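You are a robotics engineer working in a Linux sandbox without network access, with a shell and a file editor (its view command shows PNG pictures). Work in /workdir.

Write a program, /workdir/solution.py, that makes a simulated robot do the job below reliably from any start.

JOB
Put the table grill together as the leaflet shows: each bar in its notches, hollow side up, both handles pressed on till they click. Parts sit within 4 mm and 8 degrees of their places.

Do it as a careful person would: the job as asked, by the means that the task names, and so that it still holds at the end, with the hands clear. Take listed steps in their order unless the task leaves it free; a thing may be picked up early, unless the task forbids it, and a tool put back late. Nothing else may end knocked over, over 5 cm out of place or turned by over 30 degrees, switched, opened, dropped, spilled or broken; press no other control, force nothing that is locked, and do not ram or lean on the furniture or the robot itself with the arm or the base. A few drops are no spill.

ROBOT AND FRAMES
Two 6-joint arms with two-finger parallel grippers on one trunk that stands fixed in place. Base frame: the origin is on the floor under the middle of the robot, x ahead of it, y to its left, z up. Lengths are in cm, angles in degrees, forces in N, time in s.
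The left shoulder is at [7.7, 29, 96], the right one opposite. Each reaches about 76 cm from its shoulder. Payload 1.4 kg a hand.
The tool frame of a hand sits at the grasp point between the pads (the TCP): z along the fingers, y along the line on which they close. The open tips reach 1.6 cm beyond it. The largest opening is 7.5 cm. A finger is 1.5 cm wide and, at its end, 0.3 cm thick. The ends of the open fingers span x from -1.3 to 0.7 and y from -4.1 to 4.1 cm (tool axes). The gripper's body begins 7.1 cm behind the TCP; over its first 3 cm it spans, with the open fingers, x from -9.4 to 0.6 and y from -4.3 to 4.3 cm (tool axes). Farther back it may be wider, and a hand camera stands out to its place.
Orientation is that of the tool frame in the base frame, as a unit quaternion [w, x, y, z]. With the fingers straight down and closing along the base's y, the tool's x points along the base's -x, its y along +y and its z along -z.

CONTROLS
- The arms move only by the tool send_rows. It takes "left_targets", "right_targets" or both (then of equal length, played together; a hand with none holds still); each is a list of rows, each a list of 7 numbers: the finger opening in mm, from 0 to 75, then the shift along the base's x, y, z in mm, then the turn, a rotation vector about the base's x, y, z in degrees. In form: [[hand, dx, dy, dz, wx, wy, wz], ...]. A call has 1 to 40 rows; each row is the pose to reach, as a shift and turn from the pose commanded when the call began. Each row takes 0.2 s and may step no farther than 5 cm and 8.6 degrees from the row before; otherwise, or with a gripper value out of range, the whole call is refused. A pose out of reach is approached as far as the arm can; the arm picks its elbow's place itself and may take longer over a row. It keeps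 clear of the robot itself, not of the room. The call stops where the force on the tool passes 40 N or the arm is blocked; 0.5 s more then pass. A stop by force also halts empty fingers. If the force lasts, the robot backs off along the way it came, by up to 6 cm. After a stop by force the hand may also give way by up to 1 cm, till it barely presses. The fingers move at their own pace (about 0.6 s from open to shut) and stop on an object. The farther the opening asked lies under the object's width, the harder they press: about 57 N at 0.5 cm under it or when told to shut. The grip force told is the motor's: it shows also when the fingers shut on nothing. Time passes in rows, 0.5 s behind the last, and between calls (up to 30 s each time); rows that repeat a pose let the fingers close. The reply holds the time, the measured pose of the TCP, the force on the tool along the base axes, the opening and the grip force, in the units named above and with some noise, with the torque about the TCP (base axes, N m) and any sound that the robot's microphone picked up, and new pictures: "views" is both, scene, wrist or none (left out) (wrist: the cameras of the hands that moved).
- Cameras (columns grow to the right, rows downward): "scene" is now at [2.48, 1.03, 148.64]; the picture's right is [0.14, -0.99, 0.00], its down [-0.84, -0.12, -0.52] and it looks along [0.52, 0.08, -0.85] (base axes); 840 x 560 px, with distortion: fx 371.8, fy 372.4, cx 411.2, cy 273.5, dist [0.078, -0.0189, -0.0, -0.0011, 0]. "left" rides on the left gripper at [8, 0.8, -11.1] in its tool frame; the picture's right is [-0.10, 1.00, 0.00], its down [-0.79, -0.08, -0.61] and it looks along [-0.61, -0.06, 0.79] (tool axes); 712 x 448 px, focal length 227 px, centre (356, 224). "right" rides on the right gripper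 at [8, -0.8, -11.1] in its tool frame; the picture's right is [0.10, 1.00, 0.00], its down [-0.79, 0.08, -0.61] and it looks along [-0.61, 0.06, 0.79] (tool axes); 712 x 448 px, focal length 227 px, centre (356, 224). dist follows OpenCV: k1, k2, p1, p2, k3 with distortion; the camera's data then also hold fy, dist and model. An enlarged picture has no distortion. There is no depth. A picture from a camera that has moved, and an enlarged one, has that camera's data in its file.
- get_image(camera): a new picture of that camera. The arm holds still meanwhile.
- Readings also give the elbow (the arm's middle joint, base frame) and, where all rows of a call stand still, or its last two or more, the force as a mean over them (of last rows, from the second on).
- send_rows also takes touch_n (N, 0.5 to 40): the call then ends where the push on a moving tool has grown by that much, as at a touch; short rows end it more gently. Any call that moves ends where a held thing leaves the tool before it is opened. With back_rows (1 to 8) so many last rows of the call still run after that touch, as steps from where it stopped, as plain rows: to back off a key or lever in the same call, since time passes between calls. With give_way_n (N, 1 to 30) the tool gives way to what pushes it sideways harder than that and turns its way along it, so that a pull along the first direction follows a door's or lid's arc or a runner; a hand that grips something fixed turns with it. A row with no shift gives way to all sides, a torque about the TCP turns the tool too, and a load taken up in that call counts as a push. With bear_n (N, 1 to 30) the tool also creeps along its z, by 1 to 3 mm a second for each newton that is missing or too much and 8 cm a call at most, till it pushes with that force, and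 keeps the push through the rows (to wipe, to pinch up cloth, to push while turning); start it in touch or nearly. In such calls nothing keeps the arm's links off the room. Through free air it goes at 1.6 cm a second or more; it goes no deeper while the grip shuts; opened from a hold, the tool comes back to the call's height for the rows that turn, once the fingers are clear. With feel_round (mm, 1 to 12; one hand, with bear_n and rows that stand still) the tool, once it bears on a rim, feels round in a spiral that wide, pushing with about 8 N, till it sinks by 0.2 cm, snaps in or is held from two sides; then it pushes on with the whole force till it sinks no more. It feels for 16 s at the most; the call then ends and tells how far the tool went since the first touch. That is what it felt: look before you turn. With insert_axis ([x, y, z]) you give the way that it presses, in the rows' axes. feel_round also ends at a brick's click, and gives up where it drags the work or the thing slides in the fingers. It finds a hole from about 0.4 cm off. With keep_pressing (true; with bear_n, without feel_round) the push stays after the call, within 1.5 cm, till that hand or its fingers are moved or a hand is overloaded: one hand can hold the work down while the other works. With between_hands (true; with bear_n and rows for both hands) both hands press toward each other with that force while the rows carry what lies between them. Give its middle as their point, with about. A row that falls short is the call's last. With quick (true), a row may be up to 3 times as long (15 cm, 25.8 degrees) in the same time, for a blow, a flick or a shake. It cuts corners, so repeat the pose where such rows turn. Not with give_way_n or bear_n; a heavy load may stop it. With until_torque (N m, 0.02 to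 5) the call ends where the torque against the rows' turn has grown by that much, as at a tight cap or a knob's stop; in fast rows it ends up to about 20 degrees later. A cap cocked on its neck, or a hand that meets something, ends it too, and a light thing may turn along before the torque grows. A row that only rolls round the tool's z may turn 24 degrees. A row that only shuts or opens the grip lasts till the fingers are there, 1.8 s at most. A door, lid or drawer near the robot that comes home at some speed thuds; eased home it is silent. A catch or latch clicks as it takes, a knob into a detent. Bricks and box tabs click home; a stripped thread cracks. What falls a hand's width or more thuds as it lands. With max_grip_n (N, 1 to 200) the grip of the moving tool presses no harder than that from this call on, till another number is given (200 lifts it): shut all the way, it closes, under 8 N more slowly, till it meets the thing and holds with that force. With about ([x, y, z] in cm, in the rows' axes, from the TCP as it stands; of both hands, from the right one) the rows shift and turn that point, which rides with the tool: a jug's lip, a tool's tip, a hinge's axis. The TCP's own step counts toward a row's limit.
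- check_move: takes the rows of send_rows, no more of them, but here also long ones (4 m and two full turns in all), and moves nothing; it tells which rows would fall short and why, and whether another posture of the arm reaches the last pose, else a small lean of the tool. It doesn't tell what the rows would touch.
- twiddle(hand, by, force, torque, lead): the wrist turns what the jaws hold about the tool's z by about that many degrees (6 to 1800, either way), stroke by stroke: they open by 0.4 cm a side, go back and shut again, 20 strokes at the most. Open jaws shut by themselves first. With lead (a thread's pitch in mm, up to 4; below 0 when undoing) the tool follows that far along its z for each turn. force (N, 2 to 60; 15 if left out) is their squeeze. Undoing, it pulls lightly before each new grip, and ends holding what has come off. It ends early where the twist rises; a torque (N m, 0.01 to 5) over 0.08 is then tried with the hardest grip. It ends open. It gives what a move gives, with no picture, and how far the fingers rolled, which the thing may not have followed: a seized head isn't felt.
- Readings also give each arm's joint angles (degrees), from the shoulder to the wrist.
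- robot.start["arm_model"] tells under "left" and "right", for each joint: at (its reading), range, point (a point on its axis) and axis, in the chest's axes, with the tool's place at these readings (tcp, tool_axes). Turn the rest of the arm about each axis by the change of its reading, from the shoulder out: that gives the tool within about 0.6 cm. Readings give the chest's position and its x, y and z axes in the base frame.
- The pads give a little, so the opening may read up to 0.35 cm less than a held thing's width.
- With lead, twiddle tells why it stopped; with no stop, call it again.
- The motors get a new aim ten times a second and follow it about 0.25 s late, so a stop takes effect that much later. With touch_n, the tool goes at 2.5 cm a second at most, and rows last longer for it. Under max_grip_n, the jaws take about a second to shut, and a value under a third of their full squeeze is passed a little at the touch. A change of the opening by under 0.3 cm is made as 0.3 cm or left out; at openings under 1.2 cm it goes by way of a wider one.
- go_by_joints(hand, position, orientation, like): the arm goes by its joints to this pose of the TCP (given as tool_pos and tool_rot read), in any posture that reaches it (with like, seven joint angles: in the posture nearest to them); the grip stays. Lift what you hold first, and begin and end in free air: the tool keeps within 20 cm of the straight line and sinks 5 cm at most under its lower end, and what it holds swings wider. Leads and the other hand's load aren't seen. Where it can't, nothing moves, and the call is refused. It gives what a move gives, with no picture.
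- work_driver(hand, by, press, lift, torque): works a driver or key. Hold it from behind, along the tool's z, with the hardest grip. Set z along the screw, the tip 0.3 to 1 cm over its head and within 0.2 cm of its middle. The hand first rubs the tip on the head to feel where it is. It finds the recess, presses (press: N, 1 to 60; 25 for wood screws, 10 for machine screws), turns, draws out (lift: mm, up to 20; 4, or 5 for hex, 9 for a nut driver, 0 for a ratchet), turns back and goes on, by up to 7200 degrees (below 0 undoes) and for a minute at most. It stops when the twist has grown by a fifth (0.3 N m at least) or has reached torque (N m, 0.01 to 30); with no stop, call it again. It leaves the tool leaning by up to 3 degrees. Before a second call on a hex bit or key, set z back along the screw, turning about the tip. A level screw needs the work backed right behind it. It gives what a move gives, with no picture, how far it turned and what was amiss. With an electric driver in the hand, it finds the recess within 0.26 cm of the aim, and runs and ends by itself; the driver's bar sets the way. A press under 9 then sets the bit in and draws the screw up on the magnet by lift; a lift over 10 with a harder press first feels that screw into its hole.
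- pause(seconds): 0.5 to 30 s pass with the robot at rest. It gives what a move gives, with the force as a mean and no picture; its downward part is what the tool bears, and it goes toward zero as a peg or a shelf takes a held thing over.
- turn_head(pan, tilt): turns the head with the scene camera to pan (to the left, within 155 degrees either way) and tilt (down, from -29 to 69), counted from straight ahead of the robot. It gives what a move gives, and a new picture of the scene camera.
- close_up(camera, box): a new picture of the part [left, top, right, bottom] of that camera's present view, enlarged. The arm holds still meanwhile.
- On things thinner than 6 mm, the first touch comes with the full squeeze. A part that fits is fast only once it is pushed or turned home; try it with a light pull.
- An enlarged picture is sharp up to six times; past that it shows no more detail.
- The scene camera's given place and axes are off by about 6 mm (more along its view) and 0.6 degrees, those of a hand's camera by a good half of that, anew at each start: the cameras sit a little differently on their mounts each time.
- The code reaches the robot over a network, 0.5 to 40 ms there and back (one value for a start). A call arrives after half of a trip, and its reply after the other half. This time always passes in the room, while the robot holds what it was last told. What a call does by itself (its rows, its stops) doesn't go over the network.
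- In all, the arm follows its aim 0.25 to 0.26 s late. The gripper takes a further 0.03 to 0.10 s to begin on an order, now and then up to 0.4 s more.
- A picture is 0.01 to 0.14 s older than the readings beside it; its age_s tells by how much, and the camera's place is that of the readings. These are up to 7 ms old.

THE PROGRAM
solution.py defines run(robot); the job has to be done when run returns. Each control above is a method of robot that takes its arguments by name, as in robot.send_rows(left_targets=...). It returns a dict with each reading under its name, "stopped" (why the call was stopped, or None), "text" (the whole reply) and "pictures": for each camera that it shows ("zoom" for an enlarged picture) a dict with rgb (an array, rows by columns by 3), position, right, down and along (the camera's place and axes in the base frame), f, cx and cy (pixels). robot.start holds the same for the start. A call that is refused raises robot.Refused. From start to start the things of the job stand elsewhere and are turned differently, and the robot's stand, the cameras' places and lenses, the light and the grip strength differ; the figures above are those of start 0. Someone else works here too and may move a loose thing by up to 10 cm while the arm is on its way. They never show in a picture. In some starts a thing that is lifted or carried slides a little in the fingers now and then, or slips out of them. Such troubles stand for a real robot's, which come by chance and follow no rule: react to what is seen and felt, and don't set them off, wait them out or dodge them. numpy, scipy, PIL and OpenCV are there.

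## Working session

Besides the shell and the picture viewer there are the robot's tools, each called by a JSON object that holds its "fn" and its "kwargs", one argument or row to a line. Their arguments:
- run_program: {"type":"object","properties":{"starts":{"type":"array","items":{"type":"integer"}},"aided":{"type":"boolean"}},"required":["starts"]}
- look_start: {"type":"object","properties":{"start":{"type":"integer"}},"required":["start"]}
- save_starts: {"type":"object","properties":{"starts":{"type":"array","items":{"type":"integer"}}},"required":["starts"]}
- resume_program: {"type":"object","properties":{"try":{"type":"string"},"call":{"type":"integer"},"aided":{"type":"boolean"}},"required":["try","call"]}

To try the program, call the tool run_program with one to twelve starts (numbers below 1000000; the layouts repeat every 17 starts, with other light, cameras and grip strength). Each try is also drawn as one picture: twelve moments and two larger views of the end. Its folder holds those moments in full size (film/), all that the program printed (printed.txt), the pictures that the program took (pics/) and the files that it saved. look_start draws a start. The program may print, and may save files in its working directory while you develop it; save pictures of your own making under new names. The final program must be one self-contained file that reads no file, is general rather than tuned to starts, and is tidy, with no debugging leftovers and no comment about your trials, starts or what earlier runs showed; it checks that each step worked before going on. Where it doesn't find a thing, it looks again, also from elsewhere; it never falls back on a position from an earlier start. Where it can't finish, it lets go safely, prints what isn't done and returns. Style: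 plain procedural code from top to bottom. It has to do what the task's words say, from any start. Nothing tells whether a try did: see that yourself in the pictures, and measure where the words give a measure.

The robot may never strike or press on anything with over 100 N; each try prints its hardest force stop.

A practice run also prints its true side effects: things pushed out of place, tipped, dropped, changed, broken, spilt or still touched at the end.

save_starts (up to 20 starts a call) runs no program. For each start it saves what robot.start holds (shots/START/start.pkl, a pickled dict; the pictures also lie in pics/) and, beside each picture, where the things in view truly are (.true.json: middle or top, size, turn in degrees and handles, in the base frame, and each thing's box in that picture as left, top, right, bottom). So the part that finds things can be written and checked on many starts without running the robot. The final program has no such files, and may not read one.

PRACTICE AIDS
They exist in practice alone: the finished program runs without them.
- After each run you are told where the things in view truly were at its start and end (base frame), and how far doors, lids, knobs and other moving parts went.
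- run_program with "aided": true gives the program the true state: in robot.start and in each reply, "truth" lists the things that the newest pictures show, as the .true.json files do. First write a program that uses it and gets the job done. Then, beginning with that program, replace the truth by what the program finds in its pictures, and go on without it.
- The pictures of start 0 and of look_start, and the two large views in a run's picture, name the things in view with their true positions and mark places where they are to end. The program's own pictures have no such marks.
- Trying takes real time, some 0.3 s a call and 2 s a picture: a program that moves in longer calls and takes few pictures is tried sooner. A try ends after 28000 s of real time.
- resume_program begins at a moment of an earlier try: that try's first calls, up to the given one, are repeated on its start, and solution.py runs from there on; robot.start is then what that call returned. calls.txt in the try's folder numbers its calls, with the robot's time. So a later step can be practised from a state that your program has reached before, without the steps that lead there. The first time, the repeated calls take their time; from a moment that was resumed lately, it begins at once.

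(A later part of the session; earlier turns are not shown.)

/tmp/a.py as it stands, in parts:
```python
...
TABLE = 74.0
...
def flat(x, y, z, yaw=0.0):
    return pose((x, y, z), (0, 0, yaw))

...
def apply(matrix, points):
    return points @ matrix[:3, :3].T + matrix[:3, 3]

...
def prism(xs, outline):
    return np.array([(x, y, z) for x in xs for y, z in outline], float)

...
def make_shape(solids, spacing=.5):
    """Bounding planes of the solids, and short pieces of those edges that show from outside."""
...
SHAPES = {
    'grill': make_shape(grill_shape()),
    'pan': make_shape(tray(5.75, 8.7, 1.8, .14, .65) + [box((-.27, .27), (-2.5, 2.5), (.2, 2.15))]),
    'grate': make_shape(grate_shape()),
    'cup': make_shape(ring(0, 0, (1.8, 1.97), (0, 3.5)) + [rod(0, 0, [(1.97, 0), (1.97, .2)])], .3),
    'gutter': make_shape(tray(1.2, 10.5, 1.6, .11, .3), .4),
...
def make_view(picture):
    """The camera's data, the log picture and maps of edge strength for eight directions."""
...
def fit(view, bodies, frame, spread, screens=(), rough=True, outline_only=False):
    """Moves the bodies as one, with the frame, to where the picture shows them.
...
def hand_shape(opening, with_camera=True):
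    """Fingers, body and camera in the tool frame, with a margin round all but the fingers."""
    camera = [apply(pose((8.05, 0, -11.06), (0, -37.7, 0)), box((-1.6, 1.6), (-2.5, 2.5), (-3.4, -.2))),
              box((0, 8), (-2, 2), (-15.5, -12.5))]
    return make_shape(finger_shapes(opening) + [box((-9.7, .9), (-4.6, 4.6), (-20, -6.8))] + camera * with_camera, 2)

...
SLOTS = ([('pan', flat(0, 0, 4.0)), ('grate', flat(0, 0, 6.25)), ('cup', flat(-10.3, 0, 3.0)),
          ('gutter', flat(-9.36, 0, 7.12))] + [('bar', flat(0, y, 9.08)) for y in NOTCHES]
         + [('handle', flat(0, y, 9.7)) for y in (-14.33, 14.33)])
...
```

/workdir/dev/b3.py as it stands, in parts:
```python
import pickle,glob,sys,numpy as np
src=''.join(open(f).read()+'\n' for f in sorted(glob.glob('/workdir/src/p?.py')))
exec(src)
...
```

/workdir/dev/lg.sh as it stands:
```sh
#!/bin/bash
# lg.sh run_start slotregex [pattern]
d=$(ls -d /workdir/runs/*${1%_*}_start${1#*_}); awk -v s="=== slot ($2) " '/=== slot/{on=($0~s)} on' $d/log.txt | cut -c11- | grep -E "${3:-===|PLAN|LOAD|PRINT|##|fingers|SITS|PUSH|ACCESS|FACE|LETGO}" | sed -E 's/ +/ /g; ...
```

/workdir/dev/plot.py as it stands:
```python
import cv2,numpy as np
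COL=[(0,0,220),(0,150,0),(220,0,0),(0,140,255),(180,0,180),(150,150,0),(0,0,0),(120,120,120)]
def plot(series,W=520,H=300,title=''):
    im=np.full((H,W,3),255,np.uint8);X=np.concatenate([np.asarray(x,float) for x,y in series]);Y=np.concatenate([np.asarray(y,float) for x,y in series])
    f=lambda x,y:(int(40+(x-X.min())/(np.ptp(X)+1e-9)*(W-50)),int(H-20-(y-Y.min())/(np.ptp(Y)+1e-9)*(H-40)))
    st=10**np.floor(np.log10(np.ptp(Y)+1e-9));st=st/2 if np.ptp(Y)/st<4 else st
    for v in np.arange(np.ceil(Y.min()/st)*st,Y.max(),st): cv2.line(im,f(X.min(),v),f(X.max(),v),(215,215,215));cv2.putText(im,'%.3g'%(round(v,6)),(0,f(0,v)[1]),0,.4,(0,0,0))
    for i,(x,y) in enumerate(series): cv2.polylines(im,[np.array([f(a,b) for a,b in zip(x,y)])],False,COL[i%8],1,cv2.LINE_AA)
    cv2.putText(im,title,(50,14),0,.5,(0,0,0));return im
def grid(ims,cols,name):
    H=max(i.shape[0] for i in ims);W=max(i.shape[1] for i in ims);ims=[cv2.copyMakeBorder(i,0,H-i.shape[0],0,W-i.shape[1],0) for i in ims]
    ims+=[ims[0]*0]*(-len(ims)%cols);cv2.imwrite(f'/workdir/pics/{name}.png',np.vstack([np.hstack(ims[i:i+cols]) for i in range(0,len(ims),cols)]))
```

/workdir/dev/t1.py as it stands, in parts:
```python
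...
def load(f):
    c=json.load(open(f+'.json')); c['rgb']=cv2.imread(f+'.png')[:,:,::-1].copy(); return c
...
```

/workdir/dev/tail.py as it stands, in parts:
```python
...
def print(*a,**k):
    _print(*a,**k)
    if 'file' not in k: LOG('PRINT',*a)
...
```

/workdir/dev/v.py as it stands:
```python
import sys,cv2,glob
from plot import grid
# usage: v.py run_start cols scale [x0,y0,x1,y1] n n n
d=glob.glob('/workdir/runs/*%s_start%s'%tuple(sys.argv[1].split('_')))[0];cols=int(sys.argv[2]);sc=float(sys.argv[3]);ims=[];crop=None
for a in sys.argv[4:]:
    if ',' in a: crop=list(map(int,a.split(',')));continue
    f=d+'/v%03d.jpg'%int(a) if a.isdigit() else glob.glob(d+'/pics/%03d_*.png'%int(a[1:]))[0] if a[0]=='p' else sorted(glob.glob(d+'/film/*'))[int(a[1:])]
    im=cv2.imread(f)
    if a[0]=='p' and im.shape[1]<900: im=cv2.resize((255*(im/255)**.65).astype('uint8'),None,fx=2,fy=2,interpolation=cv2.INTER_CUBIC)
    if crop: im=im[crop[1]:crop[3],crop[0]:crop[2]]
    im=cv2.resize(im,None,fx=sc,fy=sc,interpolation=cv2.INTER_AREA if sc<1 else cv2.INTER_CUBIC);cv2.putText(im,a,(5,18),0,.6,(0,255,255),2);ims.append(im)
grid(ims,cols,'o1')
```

```bash
cd /workdir; for s in 1 2 6 9; do dev/lg.sh 014_$s '[0-9]+' 'SITS' | cut -c1-100; done; cd dev; python v.py 014_2 1 1 300,150,1150,896 240
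```

```text
 SITS False 38 pan est [-0.46 -0.14 5.11] est-true [-0.11 -0.06 0.11] yaw -0/0 tilt 2/0 0.81 0.82
 SITS True 70 pan est [-0.12 0.25 5.07] est-true [-0.08 -0.06 0.07] yaw -0/0 tilt 1/0 0.82 0.82
 SITS True 139 grate est [0.07 0.1 7.68] est-true [0.02 -0.02 0.18] yaw 1/1 tilt 0/0 0.77 0.77
 SITS True 170 cup est [-10.34 -0.03 4.78] est-true [0.01 -0.01 -0.02] yaw -0/-2 tilt 0/0 0.78 0.80
 SITS True 196 gutter est [-9.59 0.18 7.95] est-true [0.06 -0.07 -0.05] yaw -0/0 tilt 0/0 0.79 0.81
 SITS True 224 bar est [-0.06 -9.02 10.16] est-true [-0.09 -0.03 0.06] yaw 0/0 tilt 0/0 0.73 0.72
 SITS True 253 bar est [-0.14 -5.42 10.2 ] est-true [-0.1 -0.03 0.1 ] yaw -0/0 tilt 0/0 0.79 0.76
 SITS True 327 bar est [-0.24 -1.84 10.19] est-true [-0.13 -0.06 0.09] yaw 0/0 tilt 0/0 0.76 0.70
 SITS True 354 bar est [-0.23 1.74 10.19] est-true [-0.04 -0.08 0.09] yaw 0/0 tilt 0/0 0.75 0.73
 SITS True 384 bar est [-0.04 5.36 10.21] est-true [-0.08 -0.06 0.11] yaw 0/0 tilt 0/0 0.72 0.75
 SITS True 412 bar est [-0.1 8.97 10.24] est-true [-0.06 -0.05 0.14] yaw 0/0 tilt 1/0 0.74 0.64
 SITS True 42 pan est [-0.25 -0.11 5.07] est-true [-0.11 -0.05 0.07] yaw -1/0 tilt 1/0 0.81 0.82
 SITS True 149 grate est [0.24 0.06 7.68] est-true [-0.01 -0.09 0.18] yaw 1/1 tilt 0/0 0.78 0.78
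 SITS True 178 cup est [-10.34 -0.1 4.8 ] est-true [0. 0.03 0. ] yaw -0/7 tilt 0/0 0.79 0.80
 SITS True 212 gutter est [-9.56 0.17 7.9 ] est-true [-0. -0.1 -0.1] yaw -0/0 tilt 0/0 0.81 0.81
 SITS True 240 bar est [-0.01 -9. 10.16] est-true [-0.22 -0.05 0.06] yaw 0/0 tilt 0/0 0.61 0.65
 SITS True 320 bar est [-0.04 -5.45 10.18] est-true [-0.19 -0.1 0.08] yaw 0/0 tilt 0/0 0.62 0.62
 SITS True 350 bar est [-0.04 -1.86 10.17] est-true [-0.12 -0.1 0.07] yaw 0/0 tilt 0/0 0.82 0.82
 SITS True 423 bar est [-0.2 1.73 10.19] est-true [-0.12 -0.11 0.09] yaw 0/0 tilt 0/0 0.81 0.81
 SITS True 452 bar est [-0.1 5.34 10.21] est-true [-0.16 -0.1 0.11] yaw 0/0 tilt 0/0 0.79 0.74
 SITS True 526 bar est [-0.33 8.97 10.23] est-true [-0.12 -0.07 0.13] yaw 0/0 tilt 0/0 0.76 0.77
 SITS True 103 pan est [-0.36 -0.04 5.05] est-true [-0.1 0.04 0.05] yaw -1/0 tilt 1/0 0.80 0.81
 SITS True 202 grate est [0.06 0.01 7.69] est-true [-0.09 0. 0.19] yaw -0/0 tilt 0/0 0.77 0.77
 SITS True 232 cup est [-10.48 0.01 4.79] est-true [-0.12 0.03 -0.01] yaw -0/-36 tilt 0/0 0.79 0.79
 SITS True 260 gutter est [-9.45 -0.1 7.92] est-true [0. 0.05 -0.08] yaw -0/0 tilt 0/0 0.75 0.82
 SITS True 291 bar est [-0.09 -9.03 10.21] est-true [-0.13 0.07 0.11] yaw -0/0 tilt 0/0 0.72 0.64
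 SITS True 316 bar est [-0.08 -5.44 10.18] est-true [-0.04 0.05 0.08] yaw 0/0 tilt 0/0 0.72 0.67
 SITS True 345 bar est [-0.09 -1.86 10.18] est-true [-0.17 0.03 0.08] yaw 0/0 tilt 0/0 0.68 0.65
 SITS True 376 bar est [0.02 1.76 10.19] est-true [-0.19 0.05 0.09] yaw 0/0 tilt 0/0 0.79 0.80
 SITS True 406 bar est [-0.09 5.36 10.21] est-true [-0.23 0.05 0.11] yaw 0/0 tilt 0/0 0.79 0.79
 SITS True 436 bar est [-0.11 8.97 10.22] est-true [-0.18 0.05 0.12] yaw 0/0 tilt 0/0 0.74 0.75
 SITS True 37 pan est [-0.29 -0.07 5.05] est-true [-0.04 0.03 0.05] yaw -0/0 tilt 0/0 0.82 0.82
 SITS True 89 grate est [0.01 -0.05 7.68] est-true [0.06 0.05 0.18] yaw -0/0 tilt 0/0 0.76 0.75
 SITS True 120 cup est [-10.4 0.01 4.79] est-true [0.05 0.01 -0.01] yaw 0/17 tilt 0/0 0.78 0.78
 SITS True 148 gutter est [-9.46 0.23 7.96] est-true [0.09 0.03 -0.04] yaw -0/0 tilt 0/0 0.80 0.80
 SITS True 181 bar est [0.29 -9.02 10.21] est-true [-0.66 -0.02 0.11] yaw 0/0 tilt 0/0 0.62 0.59
 SITS True 211 bar est [-0.16 -5.42 10.17] est-true [-0.01 -0.02 0.07] yaw 0/0 tilt 0/0 0.65 0.63
 SITS True 332 bar est [-0.19 -1.83 10.18] est-true [-0.04 -0.03 0.08] yaw 0/0 tilt 0/0 0.77 0.77
 SITS True 365 bar est [-0.12 1.77 10.17] est-true [-0.07 -0.03 0.07] yaw 0/0 tilt 0/0 0.75 0.74
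 SITS True 392 bar est [-0.2 5.37 10.19] est-true [-0.05 -0.03 0.09] yaw 0/0 tilt 0/0 0.76 0.76
 SITS True 420 bar est [-0.2 8.99 10.22] est-true [-0.05 -0.01 0.12] yaw 0/0 tilt 0/0 0.77 0.66
```

View /workdir/pics/o1.png

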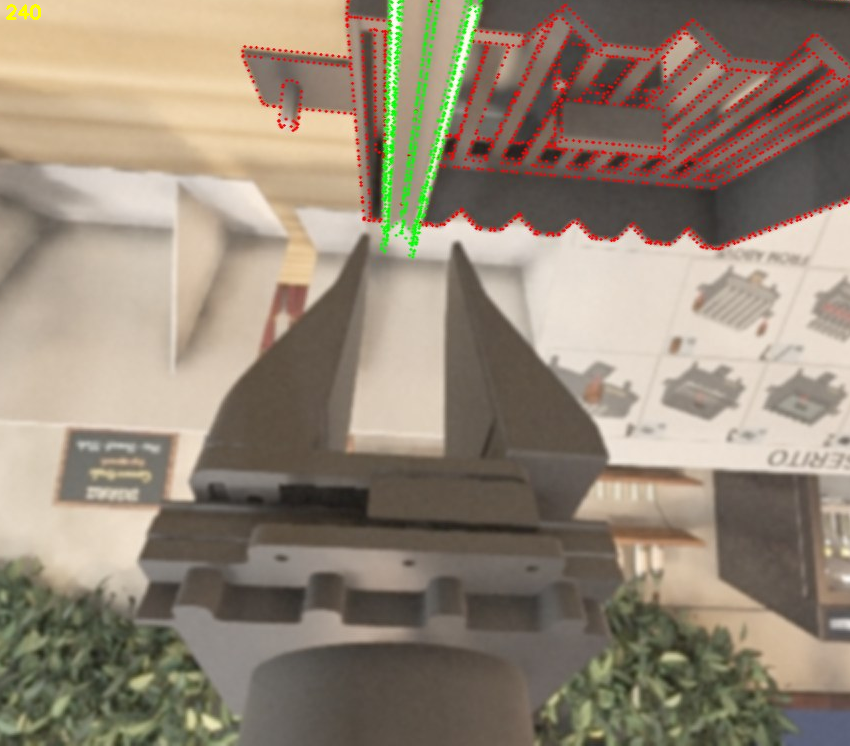

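```bash
cd /workdir/dev; cat > base.py <<'E'
import pickle,glob,sys,numpy as np
exec(''.join(open(f).read()+'\n' for f in sorted(glob.glob('/workdir/src/p?.py'))))
np.set_printoptions(precision=2,suppress=True,linewidth=200)
def shp(items,gap): return [(SHAPES[n] if n!='x' else hand_shape(round(gap,1),False),p) for n,p in items]
def frames(pat):
    for f in sorted(glob.glob('/workdir/runs/%s/f[0-9]*.pkl'%pat)):
        p,F,T=pickle.load(open(f,'rb'));yield f[14:-4],p,F,T
def sub(kind,keep):
    s=SHAPES[kind];return {**s,**{k:s[k][keep] for k in ('points','along','normal','normal2','smooth')}}
E
cat > b4.py <<'E'
exec(open('/workdir/dev/base.py').read())
rows=[]
for n,p,F,T in frames('014_start[269]'):
    if p['rgb'].shape[1]>800: continue
    fs=[f for f in F if f['bodies'][0][0]=='bar' and len(f['bodies'])==1 and f['score']>.6]
    if not fs: continue
    f=fs[0];v=make_view(p);v['pose']=f['cam'];P=f['out'];sc=shp(f['screens'],f['gap'])
    if (v['pose'][:3,3]-P[:3,3])@P[:3,0]>0: P=P@flat(0,0,0,180)
    x=SHAPES['bar']['points'][:,0];al=abs(SHAPES['bar']['along'][:,0])<.01
    v['pose']=inv(P)@v['pose'];sc=[(a,inv(P)@b) for a,b in sc];r=[]
    for keep in ((x<-9.4),(abs(x+7.1)<.3),(abs(x-7.1)<.3),(x>9.4)):
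        o,s=fit(v,[(sub('bar',keep&al),np.eye(4))],np.eye(4),(.3,0,0,0,0,0),sc,False);r+=[o[0,3] if s>.4 else np.nan]
    rows.append(r+[P[2,3]-TABLE,v['pose'][0,3],v['pose'][2,3]])
R=np.array(rows)
for nm,k in (('table',R[:,4]<1),('lift',(R[:,4]>1)&(R[:,4]<5)),('seated',abs(R[:,4]-9.1)<.3),('held',R[:,4]>9.5)):
    print(nm,k.sum(),np.nanmean(R[k],0),np.nanstd(R[k],0),np.isfinite(R[k]).sum(0))
E
time python b4.py 2>/dev/null; python -c "
import json,glob
d=json.load(open(glob.glob('/workdir/shots/0/pics/*scene*.true.json')[0]))
d=d if isinstance(d,list) else d['things']
print([(t['name'],t['size']) for t in d][:8])"
```

```text
table 53 [  0.     0.02    nan    nan   0.   -17.08   9.26] [0.   0.1   nan  nan 0.04 1.68 1.72] [52  5  0  0 53 53 53]
lift 21 [ -0.    -0.02    nan    nan   2.42 -16.22   6.01] [0.   0.11  nan  nan 0.26 1.13 1.41] [21  8  0  0 21 21 21]
seated 18 [ -0.      nan    nan    nan   9.16 -16.28  10.73] [0.    nan  nan  nan 0.02 1.19 1.26] [12  0  0  0 18 18 18]
held 41 [ -0.02  -0.06    nan    nan  11.84 -16.22   6.03] [0.09 0.12  nan  nan 0.97 1.03 1.12] [41 13  0  0 41 41 41]
[('table grill', [32.0, 20.7, 10.5]), ('ash pan', [17.4, 11.5, 2.2]), ('coal grate', [20.8, 14.2, 2.3]), ('grease cup', [4.0, 3.9, 3.5]), ('grease gutter', [21.0, 2.4, 1.6]), ('grill bar', [2.0, 19.0, 2.1]), ('grill bar', [2.0, 19.0, 2.1]), ('grill bar', [2.0, 19.0, 2.1])]
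real	0m2.797s
user	0m2.884s
sys	0m0.379s
```

```bash
cd /workdir/dev; cat > b5.py <<'E'
exec(open('/workdir/dev/base.py').read())
CZ={'pan':1.075,'grate':1.15,'cup':1.75,'gutter':.8,'bar':1.06,'handle':0}
def err(k,P,grill,T):
    g=[t for t in T if t['name']=='table grill']
    if not g: return None
    g=g[0];G=flat(*g['centre'][:2],TABLE,g['yaw']+90)@flat(2.45,0,0)
    c=apply(inv(grill)@P,np.array([0,0,CZ[k]]))
    u=[c-apply(inv(G),np.array(t['centre'])) for t in T if t['name'].split()[-1]==k]
    return min(u,key=norm) if u else None
data=[]
for n,p,F,T in frames('014_start*'):
    if p['rgb'].shape[1]>800 or F[0]['bodies'][0][0]!='grill' or len(F)<2 or not T: continue
    if abs(F[1]['frame'][:2,3]-F[0]['bodies'][0][1][:2,3]).max()<15 and F[1]['frame'][2,3]>TABLE+2.9: data.append((n,p,F,T))
print(len(data))
mv0,ep0=make_view,edge_peaks
def variant(gamma):
    def mv(picture):
        v=mv0(picture);v['soft']=cv2.GaussianBlur((np.float32(picture['rgb'])+20)**gamma,(0,0),.8);return v
    def ep(view, pixels, normal, reach):
        offsets = np.arange(-reach - 1, reach + 1.01, .5)
        line = pixels[:, None] + offsets[:, None] * normal[:, None]
        profile = 0
        for side in (-1.5, 0, 1.5):
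            at = np.float32(line + side * normal[:, None, ::-1] * (1, -1))
            profile += cv2.remap(view['soft'], at, None, cv2.INTER_CUBIC, borderMode=cv2.BORDER_REPLICATE) / 3
        slope = norm(profile[:, 2:] - profile[:, :-2], axis=2)
        L=np.log(np.maximum(profile,1))/gamma
        rel= norm(L[:, 2:] - L[:, :-2], axis=2)[:,1:-1]
        before, middle, after = slope[:, :-2], slope[:, 1:-1], slope[:, 2:]
        peak = (middle > before) & (middle >= after) & (rel > view['noise'])
        offsets = offsets[2:-2] + .25 * (before - after) / np.minimum(before - 2 * middle + after, -1e-9)
        return np.where(peak, offsets, 0), np.where(peak, rel ** 2 / (rel ** 2 + .01), 0)
    return mv,ep
for gamma in (0,1,2):
    make_view,edge_peaks=variant(gamma) if gamma else (mv0,ep0)
    res={}
    for n,p,F,T in data:
        v=make_view(p);cam=v['pose']=F[1]['cam'];f=F[0]
        D=F[1]['cam']@inv(f['cam']);sc=[(s,D@q) for s,q in shp(f['screens'][:1],f['gap'])]+[(SHAPES[F[1]['bodies'][0][0]],F[1]['out'])]
        fr,s=fit(v,shp(f['bodies'],0),cam,f['spread'],sc,False);v['pose']=cam@inv(fr)@cam
        f=F[1];k=f['bodies'][0][0];seated=len(F)==3
        P,s2=fit(v,[(SHAPES[k],f['out'])],f['out'],(.3,.3,.3,2,2,2),shp(f['screens'],f['gap']),False)
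        e=err(k,P,F[0]['bodies'][0][1],T)
        if e is not None and norm(e)<.6: res.setdefault((k,seated),[]).append(np.r_[e,s,s2])
    print('gamma',gamma)
    for k in sorted(res): print('  ',k,len(res[k]),np.mean(res[k],0),np.std(res[k],0)[:3])
E
time python b5.py
```

```text
168
gamma 0
   ('bar', False) 57 [-0.17 -0.06  0.11  0.73  0.72] [0.08 0.07 0.06]
   ('bar', True) 23 [-0.18 -0.02  0.25  0.75  0.74] [0.07 0.05 0.07]
   ('cup', False) 8 [ 0.16 -0.01 -0.04  0.8   0.82] [0.09 0.05 0.07]
   ('cup', True) 4 [-0.14  0.02  0.02  0.79  0.79] [0.04 0.02 0.01]
   ('grate', False) 20 [-0.04  0.01  0.09  0.73  0.81] [0.05 0.05 0.06]
   ('grate', True) 4 [-0.03 -0.01  0.15  0.75  0.77] [0.04 0.05 0.  ]
   ('gutter', False) 8 [-0.03  0.   -0.06  0.77  0.75] [0.04 0.08 0.19]
   ('gutter', True) 3 [ 0.03 -0.02 -0.24  0.78  0.81] [0.04 0.09 0.16]
   ('handle', False) 17 [0.01 0.   0.04 0.75 0.79] [0.06 0.08 0.07]
   ('pan', False) 11 [-0.02 -0.02  0.14  0.7   0.79] [0.14 0.06 0.04]
   ('pan', True) 5 [-0.12 -0.01  0.18  0.69  0.82] [0.03 0.05 0.01]
gamma 1
   ('bar', False) 57 [-0.15 -0.06  0.1   0.73  0.72] [0.08 0.07 0.06]
   ('bar', True) 23 [-0.15 -0.02  0.21  0.75  0.75] [0.07 0.06 0.06]
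   ('cup', False) 8 [ 0.2  -0.01 -0.05  0.79  0.81] [0.08 0.05 0.06]
   ('cup', True) 4 [-0.13  0.02  0.01  0.79  0.79] [0.03 0.03 0.02]
   ('grate', False) 20 [-0.03  0.01  0.09  0.73  0.81] [0.05 0.05 0.05]
   ('grate', True) 4 [-0.09 -0.01  0.14  0.74  0.77] [0.05 0.05 0.01]
   ('gutter', False) 8 [-0.03 -0.01 -0.07  0.77  0.75] [0.03 0.09 0.16]
   ('gutter', True) 3 [ 0.03 -0.11 -0.23  0.78  0.81] [0.03 0.09 0.07]
   ('handle', False) 17 [-0.01 -0.    0.03  0.75  0.79] [0.06 0.07 0.06]
   ('pan', False) 11 [-0.02 -0.02  0.14  0.7   0.8 ] [0.14 0.05 0.04]
   ('pan', True) 5 [-0.11 -0.01  0.15  0.69  0.82] [0.03 0.05 0.01]
gamma 2
   ('bar', False) 57 [-0.13 -0.07  0.09  0.73  0.72] [0.07 0.07 0.06]
   ('bar', True) 24 [-0.14 -0.02  0.18  0.74  0.74] [0.1  0.06 0.05]
   ('cup', False) 8 [ 0.24 -0.01 -0.07  0.79  0.8 ] [0.07 0.05 0.05]
   ('cup', True) 4 [-0.12  0.02  0.01  0.79  0.79] [0.05 0.02 0.02]
   ('grate', False) 20 [-0.03  0.01  0.08  0.72  0.8 ] [0.05 0.05 0.05]
   ('grate', True) 4 [-0.1  -0.01  0.14  0.73  0.76] [0.05 0.05 0.01]
   ('gutter', False) 8 [-0.03 -0.02 -0.03  0.76  0.75] [0.03 0.1  0.14]
   ('gutter', True) 3 [ 0.04 -0.17 -0.28  0.77  0.81] [0.03 0.08 0.04]
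   ('handle', False) 17 [-0.01 -0.    0.02  0.75  0.78] [0.06 0.08 0.04]
   ('pan', False) 11 [-0.02 -0.02  0.13  0.7   0.8 ] [0.13 0.06 0.04]
   ('pan', True) 5 [-0.1  -0.01  0.13  0.69  0.83] [0.03 0.05 0.  ]
real	1m32.017s
user	2m56.151s
sys	0m6.173s
```

```bash
cd /workdir/dev; cat > b6.py <<'E'
exec(open('/workdir/dev/b5.py').read().split('mv0,ep0')[0])
data=[d for d in data if d[2][1]['bodies'][0][0]=='bar'][::2]
V=[]
for n,p,F,T in data:
    v=make_view(p);v['pose']=F[1]['cam'];V.append(v)
def bar(w=1,wi=.79,H=2.12,sh=1.31,si=1.4,vi=.66,vo=.34,L=9.5):
    solids = []
    for k in (1, -1):
        solids += [prism((-L, L), [(k * wi, H), (k*w, H), (k*w, sh), (k * wi, si)]),
                   prism((-L, L), [(k*w, sh), (k * wi, si), (0, vi), (0, vo)])]
        solids += [prism((j * 6.95, j * 7.26), [(0, 0), (k*w, 0), (k*w, sh), (0, vo)]) for j in (1, -1)]
    return make_shape(solids,.4)
for kw in ({},dict(w=1.02,wi=.81),dict(wi=.82),dict(wi=.85),dict(w=1.02,wi=.83),dict(w=1.02,wi=.83,vi=.6),dict(w=1.02,wi=.83,vi=.72),dict(w=1.02,wi=.83,si=1.3),dict(w=1.02,wi=.83,si=1.5)):
    S=bar(**kw);res={}
    for (n,p,F,T),v in zip(data,V):
        f=F[1];P,s2=fit(v,[(S,f['out'])],f['out'],(.3,.3,.3,2,2,2),shp(f['screens'],f['gap']),False)
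        e=err('bar',P,F[0]['bodies'][0][1],T)
        if e is not None and norm(e)<.6: res.setdefault(len(F)==3,[]).append(np.r_[e,s2])
    print(kw,*[(np.mean(res[k],0).round(3).tolist(),np.std(res[k],0)[:3]) for k in sorted(res)])
E
time python b6.py
```

```text
168
{} ([-0.171, -0.071, 0.114, 0.713], array([0.08, 0.07, 0.06])) ([-0.158, -0.017, 0.246, 0.735], array([0.08, 0.05, 0.07]))
{'w': 1.02, 'wi': 0.81} ([-0.053, -0.077, 0.049, 0.711], array([0.07, 0.07, 0.06])) ([-0.019, -0.025, 0.112, 0.739], array([0.07, 0.06, 0.07]))
{'wi': 0.82} ([-0.102, -0.072, 0.052, 0.687], array([0.09, 0.06, 0.07])) ([-0.072, -0.02, 0.154, 0.717], array([0.08, 0.05, 0.07]))
{'wi': 0.85} ([-0.128, -0.064, 0.066, 0.636], array([0.18, 0.08, 0.13])) ([-0.031, -0.029, 0.117, 0.673], array([0.1 , 0.06, 0.09]))
{'w': 1.02, 'wi': 0.83} ([-0.018, -0.084, 0.014, 0.695], array([0.12, 0.07, 0.07])) ([0.039, -0.027, 0.044, 0.725], array([0.07, 0.06, 0.07]))
{'w': 1.02, 'wi': 0.83, 'vi': 0.6} ([-0.016, -0.084, 0.02, 0.687], array([0.14, 0.07, 0.07])) ([0.051, -0.028, 0.054, 0.723], array([0.07, 0.06, 0.07]))
{'w': 1.02, 'wi': 0.83, 'vi': 0.72} ([-0.011, -0.082, 0.007, 0.693], array([0.07, 0.07, 0.07])) ([0.033, -0.024, 0.032, 0.733], array([0.07, 0.06, 0.06]))
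{'w': 1.02, 'wi': 0.83, 'si': 1.3} ([-0.045, -0.084, 0.055, 0.667], array([0.13, 0.07, 0.08])) ([0.049, -0.022, 0.059, 0.719], array([0.07, 0.06, 0.07]))
{'w': 1.02, 'wi': 0.83, 'si': 1.5} ([0.004, -0.081, -0.013, 0.693], array([0.07, 0.07, 0.07])) ([0.026, -0.027, 0.032, 0.732], array([0.07, 0.06, 0.07]))
real	0m7.992s
user	0m15.218s
sys	0m0.180s
```

```bash
cd /workdir/dev; cat > b7.py <<'E'
exec(open('/workdir/dev/base.py').read())
res={}
for n,p,F,T in frames('014_start*'):
    if p['rgb'].shape[1]<900: continue
    G=[f for f in F if f['bodies'][0][0]=='grill']
    rest=[f for f in F if f['bodies'][0][0]!='grill']
    if not rest: continue
    grill=[s for s in rest[0]['screens'] if s[0]=='grill'][0][1]
    kinds=[f['bodies'][0][0] for f in rest]
    for f in rest:
        k=f['bodies'][0][0];L=inv(grill)@f['out']
        i=min((norm(L[:3,3]-S[:3,3]),i) for i,(kk,S) in enumerate(SLOTS) if kk==k)
        if i[0]>2: continue
        top=(k=='pan' and 'grate' not in kinds) or (k=='grate' and 'bar' not in kinds) or (k=='cup' and 'gutter' not in kinds) or k in('bar','gutter','handle')
        res.setdefault((n[4:10],i[1],k,top),[]).append(np.r_[L[:2,3]-SLOTS[i[1]][1][:2,3],f['score']])
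for k in sorted(res):
    R=np.array(res[k]);print(k,len(R),R.mean(0),R.std(0)[:2],'max %.2f min score %.2f'%(norm(R[:,:2],axis=1).max(),R[:,2].min()))
E
python b7.py | sed -E 's/ +/ /g; s/\[ /[/g' | cut -c1-100
```

```text
('start1', 0, 'pan', False) 20 [-0.06 0.34 0.7 ] [0.07 0.18] max 0.96 min score 0.00
('start1', 0, 'pan', True) 2 [-0.23 0.04 0.82] [0.17 0.21] max 0.44 min score 0.82
('start1', 1, 'grate', False) 16 [-0.01 0.07 0.76] [0.02 0.01] max 0.10 min score 0.72
('start1', 1, 'grate', True) 3 [-0.02 0.1 0.78] [0. 0.] max 0.10 min score 0.78
('start1', 2, 'cup', False) 17 [-0.18 -0.05 0.83] [0.02 0.01] max 0.22 min score 0.81
('start1', 2, 'cup', True) 1 [-0.12 -0.01 0.84] [0. 0.] max 0.12 min score 0.84
('start1', 3, 'gutter', True) 17 [-0.18 0.17 0.83] [0.01 0.02] max 0.29 min score 0.82
('start1', 4, 'bar', True) 16 [-0.12 0.01 0.78] [0.02 0. ] max 0.16 min score 0.76
('start1', 5, 'bar', True) 15 [-0.18 0.03 0.76] [0.02 0.02] max 0.23 min score 0.69
('start1', 6, 'bar', True) 12 [-0.27 0.05 0.74] [0.02 0.03] max 0.32 min score 0.69
('start1', 7, 'bar', True) 11 [-0.25 0.06 0.77] [0.02 0.03] max 0.29 min score 0.74
('start1', 8, 'bar', True) 10 [-0.05 0.07 0.76] [0.02 0.03] max 0.11 min score 0.74
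('start1', 9, 'bar', True) 9 [-0.02 -0.02 0.74] [0.02 0.01] max 0.06 min score 0.73
('start1', 10, 'handle', True) 7 [-0.06 -0.01 0.81] [0.01 0.01] max 0.08 min score 0.81
('start2', 0, 'pan', False) 16 [0.11 -0.03 0.78] [0.64 0.14] max 1.49 min score 0.69
('start2', 0, 'pan', True) 3 [-0.2 -0.12 0.84] [0.01 0.01] max 0.25 min score 0.84
('start2', 1, 'grate', False) 12 [0.23 -0.03 0.77] [0.29 0.12] max 0.96 min score 0.69
('start2', 1, 'grate', True) 3 [0.11 0.05 0.82] [0. 0.] max 0.12 min score 0.82
('start2', 2, 'cup', False) 13 [-0.16 -0.11 0.86] [0.01 0.01] max 0.22 min score 0.85
('start2', 2, 'cup', True) 1 [-0.11 -0.08 0.86] [0. 0.] max 0.14 min score 0.86
('start2', 3, 'gutter', True) 13 [-0.08 0.23 0.84] [0.02 0.06] max 0.39 min score 0.84
('start2', 4, 'bar', True) 12 [-0.02 -0.01 0.82] [0.02 0.01] max 0.06 min score 0.81
('start2', 5, 'bar', True) 10 [-0.07 0. 0.81] [0.01 0.01] max 0.09 min score 0.79
('start2', 6, 'bar', True) 9 [-0.03 0.02 0.75] [0.02 0.01] max 0.06 min score 0.72
('start2', 7, 'bar', True) 7 [-0.14 0.01 0.76] [0.02 0.07] max 0.19 min score 0.75
('start2', 8, 'bar', True) 6 [-0.08 -0.04 0.8 ] [0.02 0.01] max 0.13 min score 0.79
('start2', 9, 'bar', True) 4 [-0.29 -0.04 0.8 ] [0.01 0. ] max 0.30 min score 0.80
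('start2', 10, 'handle', True) 2 [-0.07 0. 0.83] [0. 0.] max 0.07 min score 0.83
('start2', 11, 'handle', True) 1 [0.02 -0.04 0.84] [0. 0.] max 0.04 min score 0.84
('start6', 0, 'pan', False) 12 [-0.32 0.05 0.82] [0.02 0.28] max 1.04 min score 0.65
('start6', 0, 'pan', True) 4 [-0.33 -0.01 0.83] [0.02 0.01] max 0.35 min score 0.83
('start6', 1, 'grate', False) 9 [-0.09 0.03 0.8 ] [0.02 0.01] max 0.12 min score 0.76
('start6', 1, 'grate', True) 3 [-0.04 0.03 0.83] [0.01 0. ] max 0.07 min score 0.83
('start6', 2, 'cup', False) 10 [-0.2 -0.02 0.85] [0.01 0.01] max 0.21 min score 0.84
('start6', 2, 'cup', True) 1 [-0.14 -0. 0.85] [0. 0.] max 0.14 min score 0.85
('start6', 3, 'gutter', True) 10 [-0.03 -0.15 0.83] [0.01 0.02] max 0.20 min score 0.83
('start6', 4, 'bar', True) 9 [-0.15 -0. 0.82] [0.01 0. ] max 0.16 min score 0.79
('start6', 5, 'bar', True) 8 [-0.09 -0.03 0.8 ] [0.01 0. ] max 0.11 min score 0.80
('start6', 6, 'bar', True) 7 [-0.05 -0.04 0.82] [0.01 0.01] max 0.10 min score 0.81
('start6', 7, 'bar', True) 6 [0.11 -0.05 0.82] [0.01 0.01] max 0.14 min score 0.81
('start6', 8, 'bar', True) 5 [-0.03 -0.03 0.82] [0.01 0. ] max 0.06 min score 0.81
('start6', 9, 'bar', True) 4 [-0.03 0.01 0.8 ] [0.02 0.01] max 0.07 min score 0.77
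('start6', 10, 'handle', True) 3 [-0.06 -0. 0.84] [0. 0.] max 0.06 min score 0.83
('start6', 11, 'handle', True) 1 [0. -0.05 0.84] [0. 0.] max 0.05 min score 0.84
('start9', 0, 'pan', False) 19 [-0.05 0.01 0.77] [0.43 0.13] max 1.20 min score 0.63
('start9', 0, 'pan', True) 1 [-0.21 -0.06 0.81] [0. 0.] max 0.22 min score 0.81
('start9', 1, 'grate', False) 15 [0.05 -0.16 0.72] [0.25 0.21] max 0.79 min score 0.58
('start9', 1, 'grate', True) 3 [-0.09 -0.06 0.78] [0.01 0. ] max 0.12 min score 0.78
('start9', 2, 'cup', False) 16 [-0.2 -0. 0.83] [0.02 0.01] max 0.22 min score 0.81
('start9', 2, 'cup', True) 1 [-0.14 0.03 0.84] [0. 0.] max 0.14 min score 0.84
('start9', 3, 'gutter', True) 16 [-0.06 0.29 0.82] [0.01 0.07] max 0.40 min score 0.81
('start9', 4, 'bar', True) 15 [0.73 0. 0.8 ] [0.01 0. ] max 0.76 min score 0.79
('start9', 5, 'bar', True) 14 [-0.22 0.01 0.79] [0.03 0.01] max 0.27 min score 0.76
('start9', 6, 'bar', True) 8 [-0.27 0.03 0.77] [0.01 0. ] max 0.29 min score 0.77
('start9', 7, 'bar', True) 7 [-0.14 0.06 0.75] [0.01 0. ] max 0.16 min score 0.74
('start9', 8, 'bar', True) 6 [-0.24 0.08 0.77] [0.02 0. ] max 0.28 min score 0.76
('start9', 9, 'bar', True) 5 [-0.18 0.04 0.75] [0. 0.01] max 0.19 min score 0.75
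('start9', 10, 'handle', True) 3 [-0.05 -0. 0.8 ] [0. 0.] max 0.05 min score 0.79
('start9', 11, 'handle', True) 1 [-0. -0.01 0.81] [0. 0.] max 0.01 min score 0.81
```

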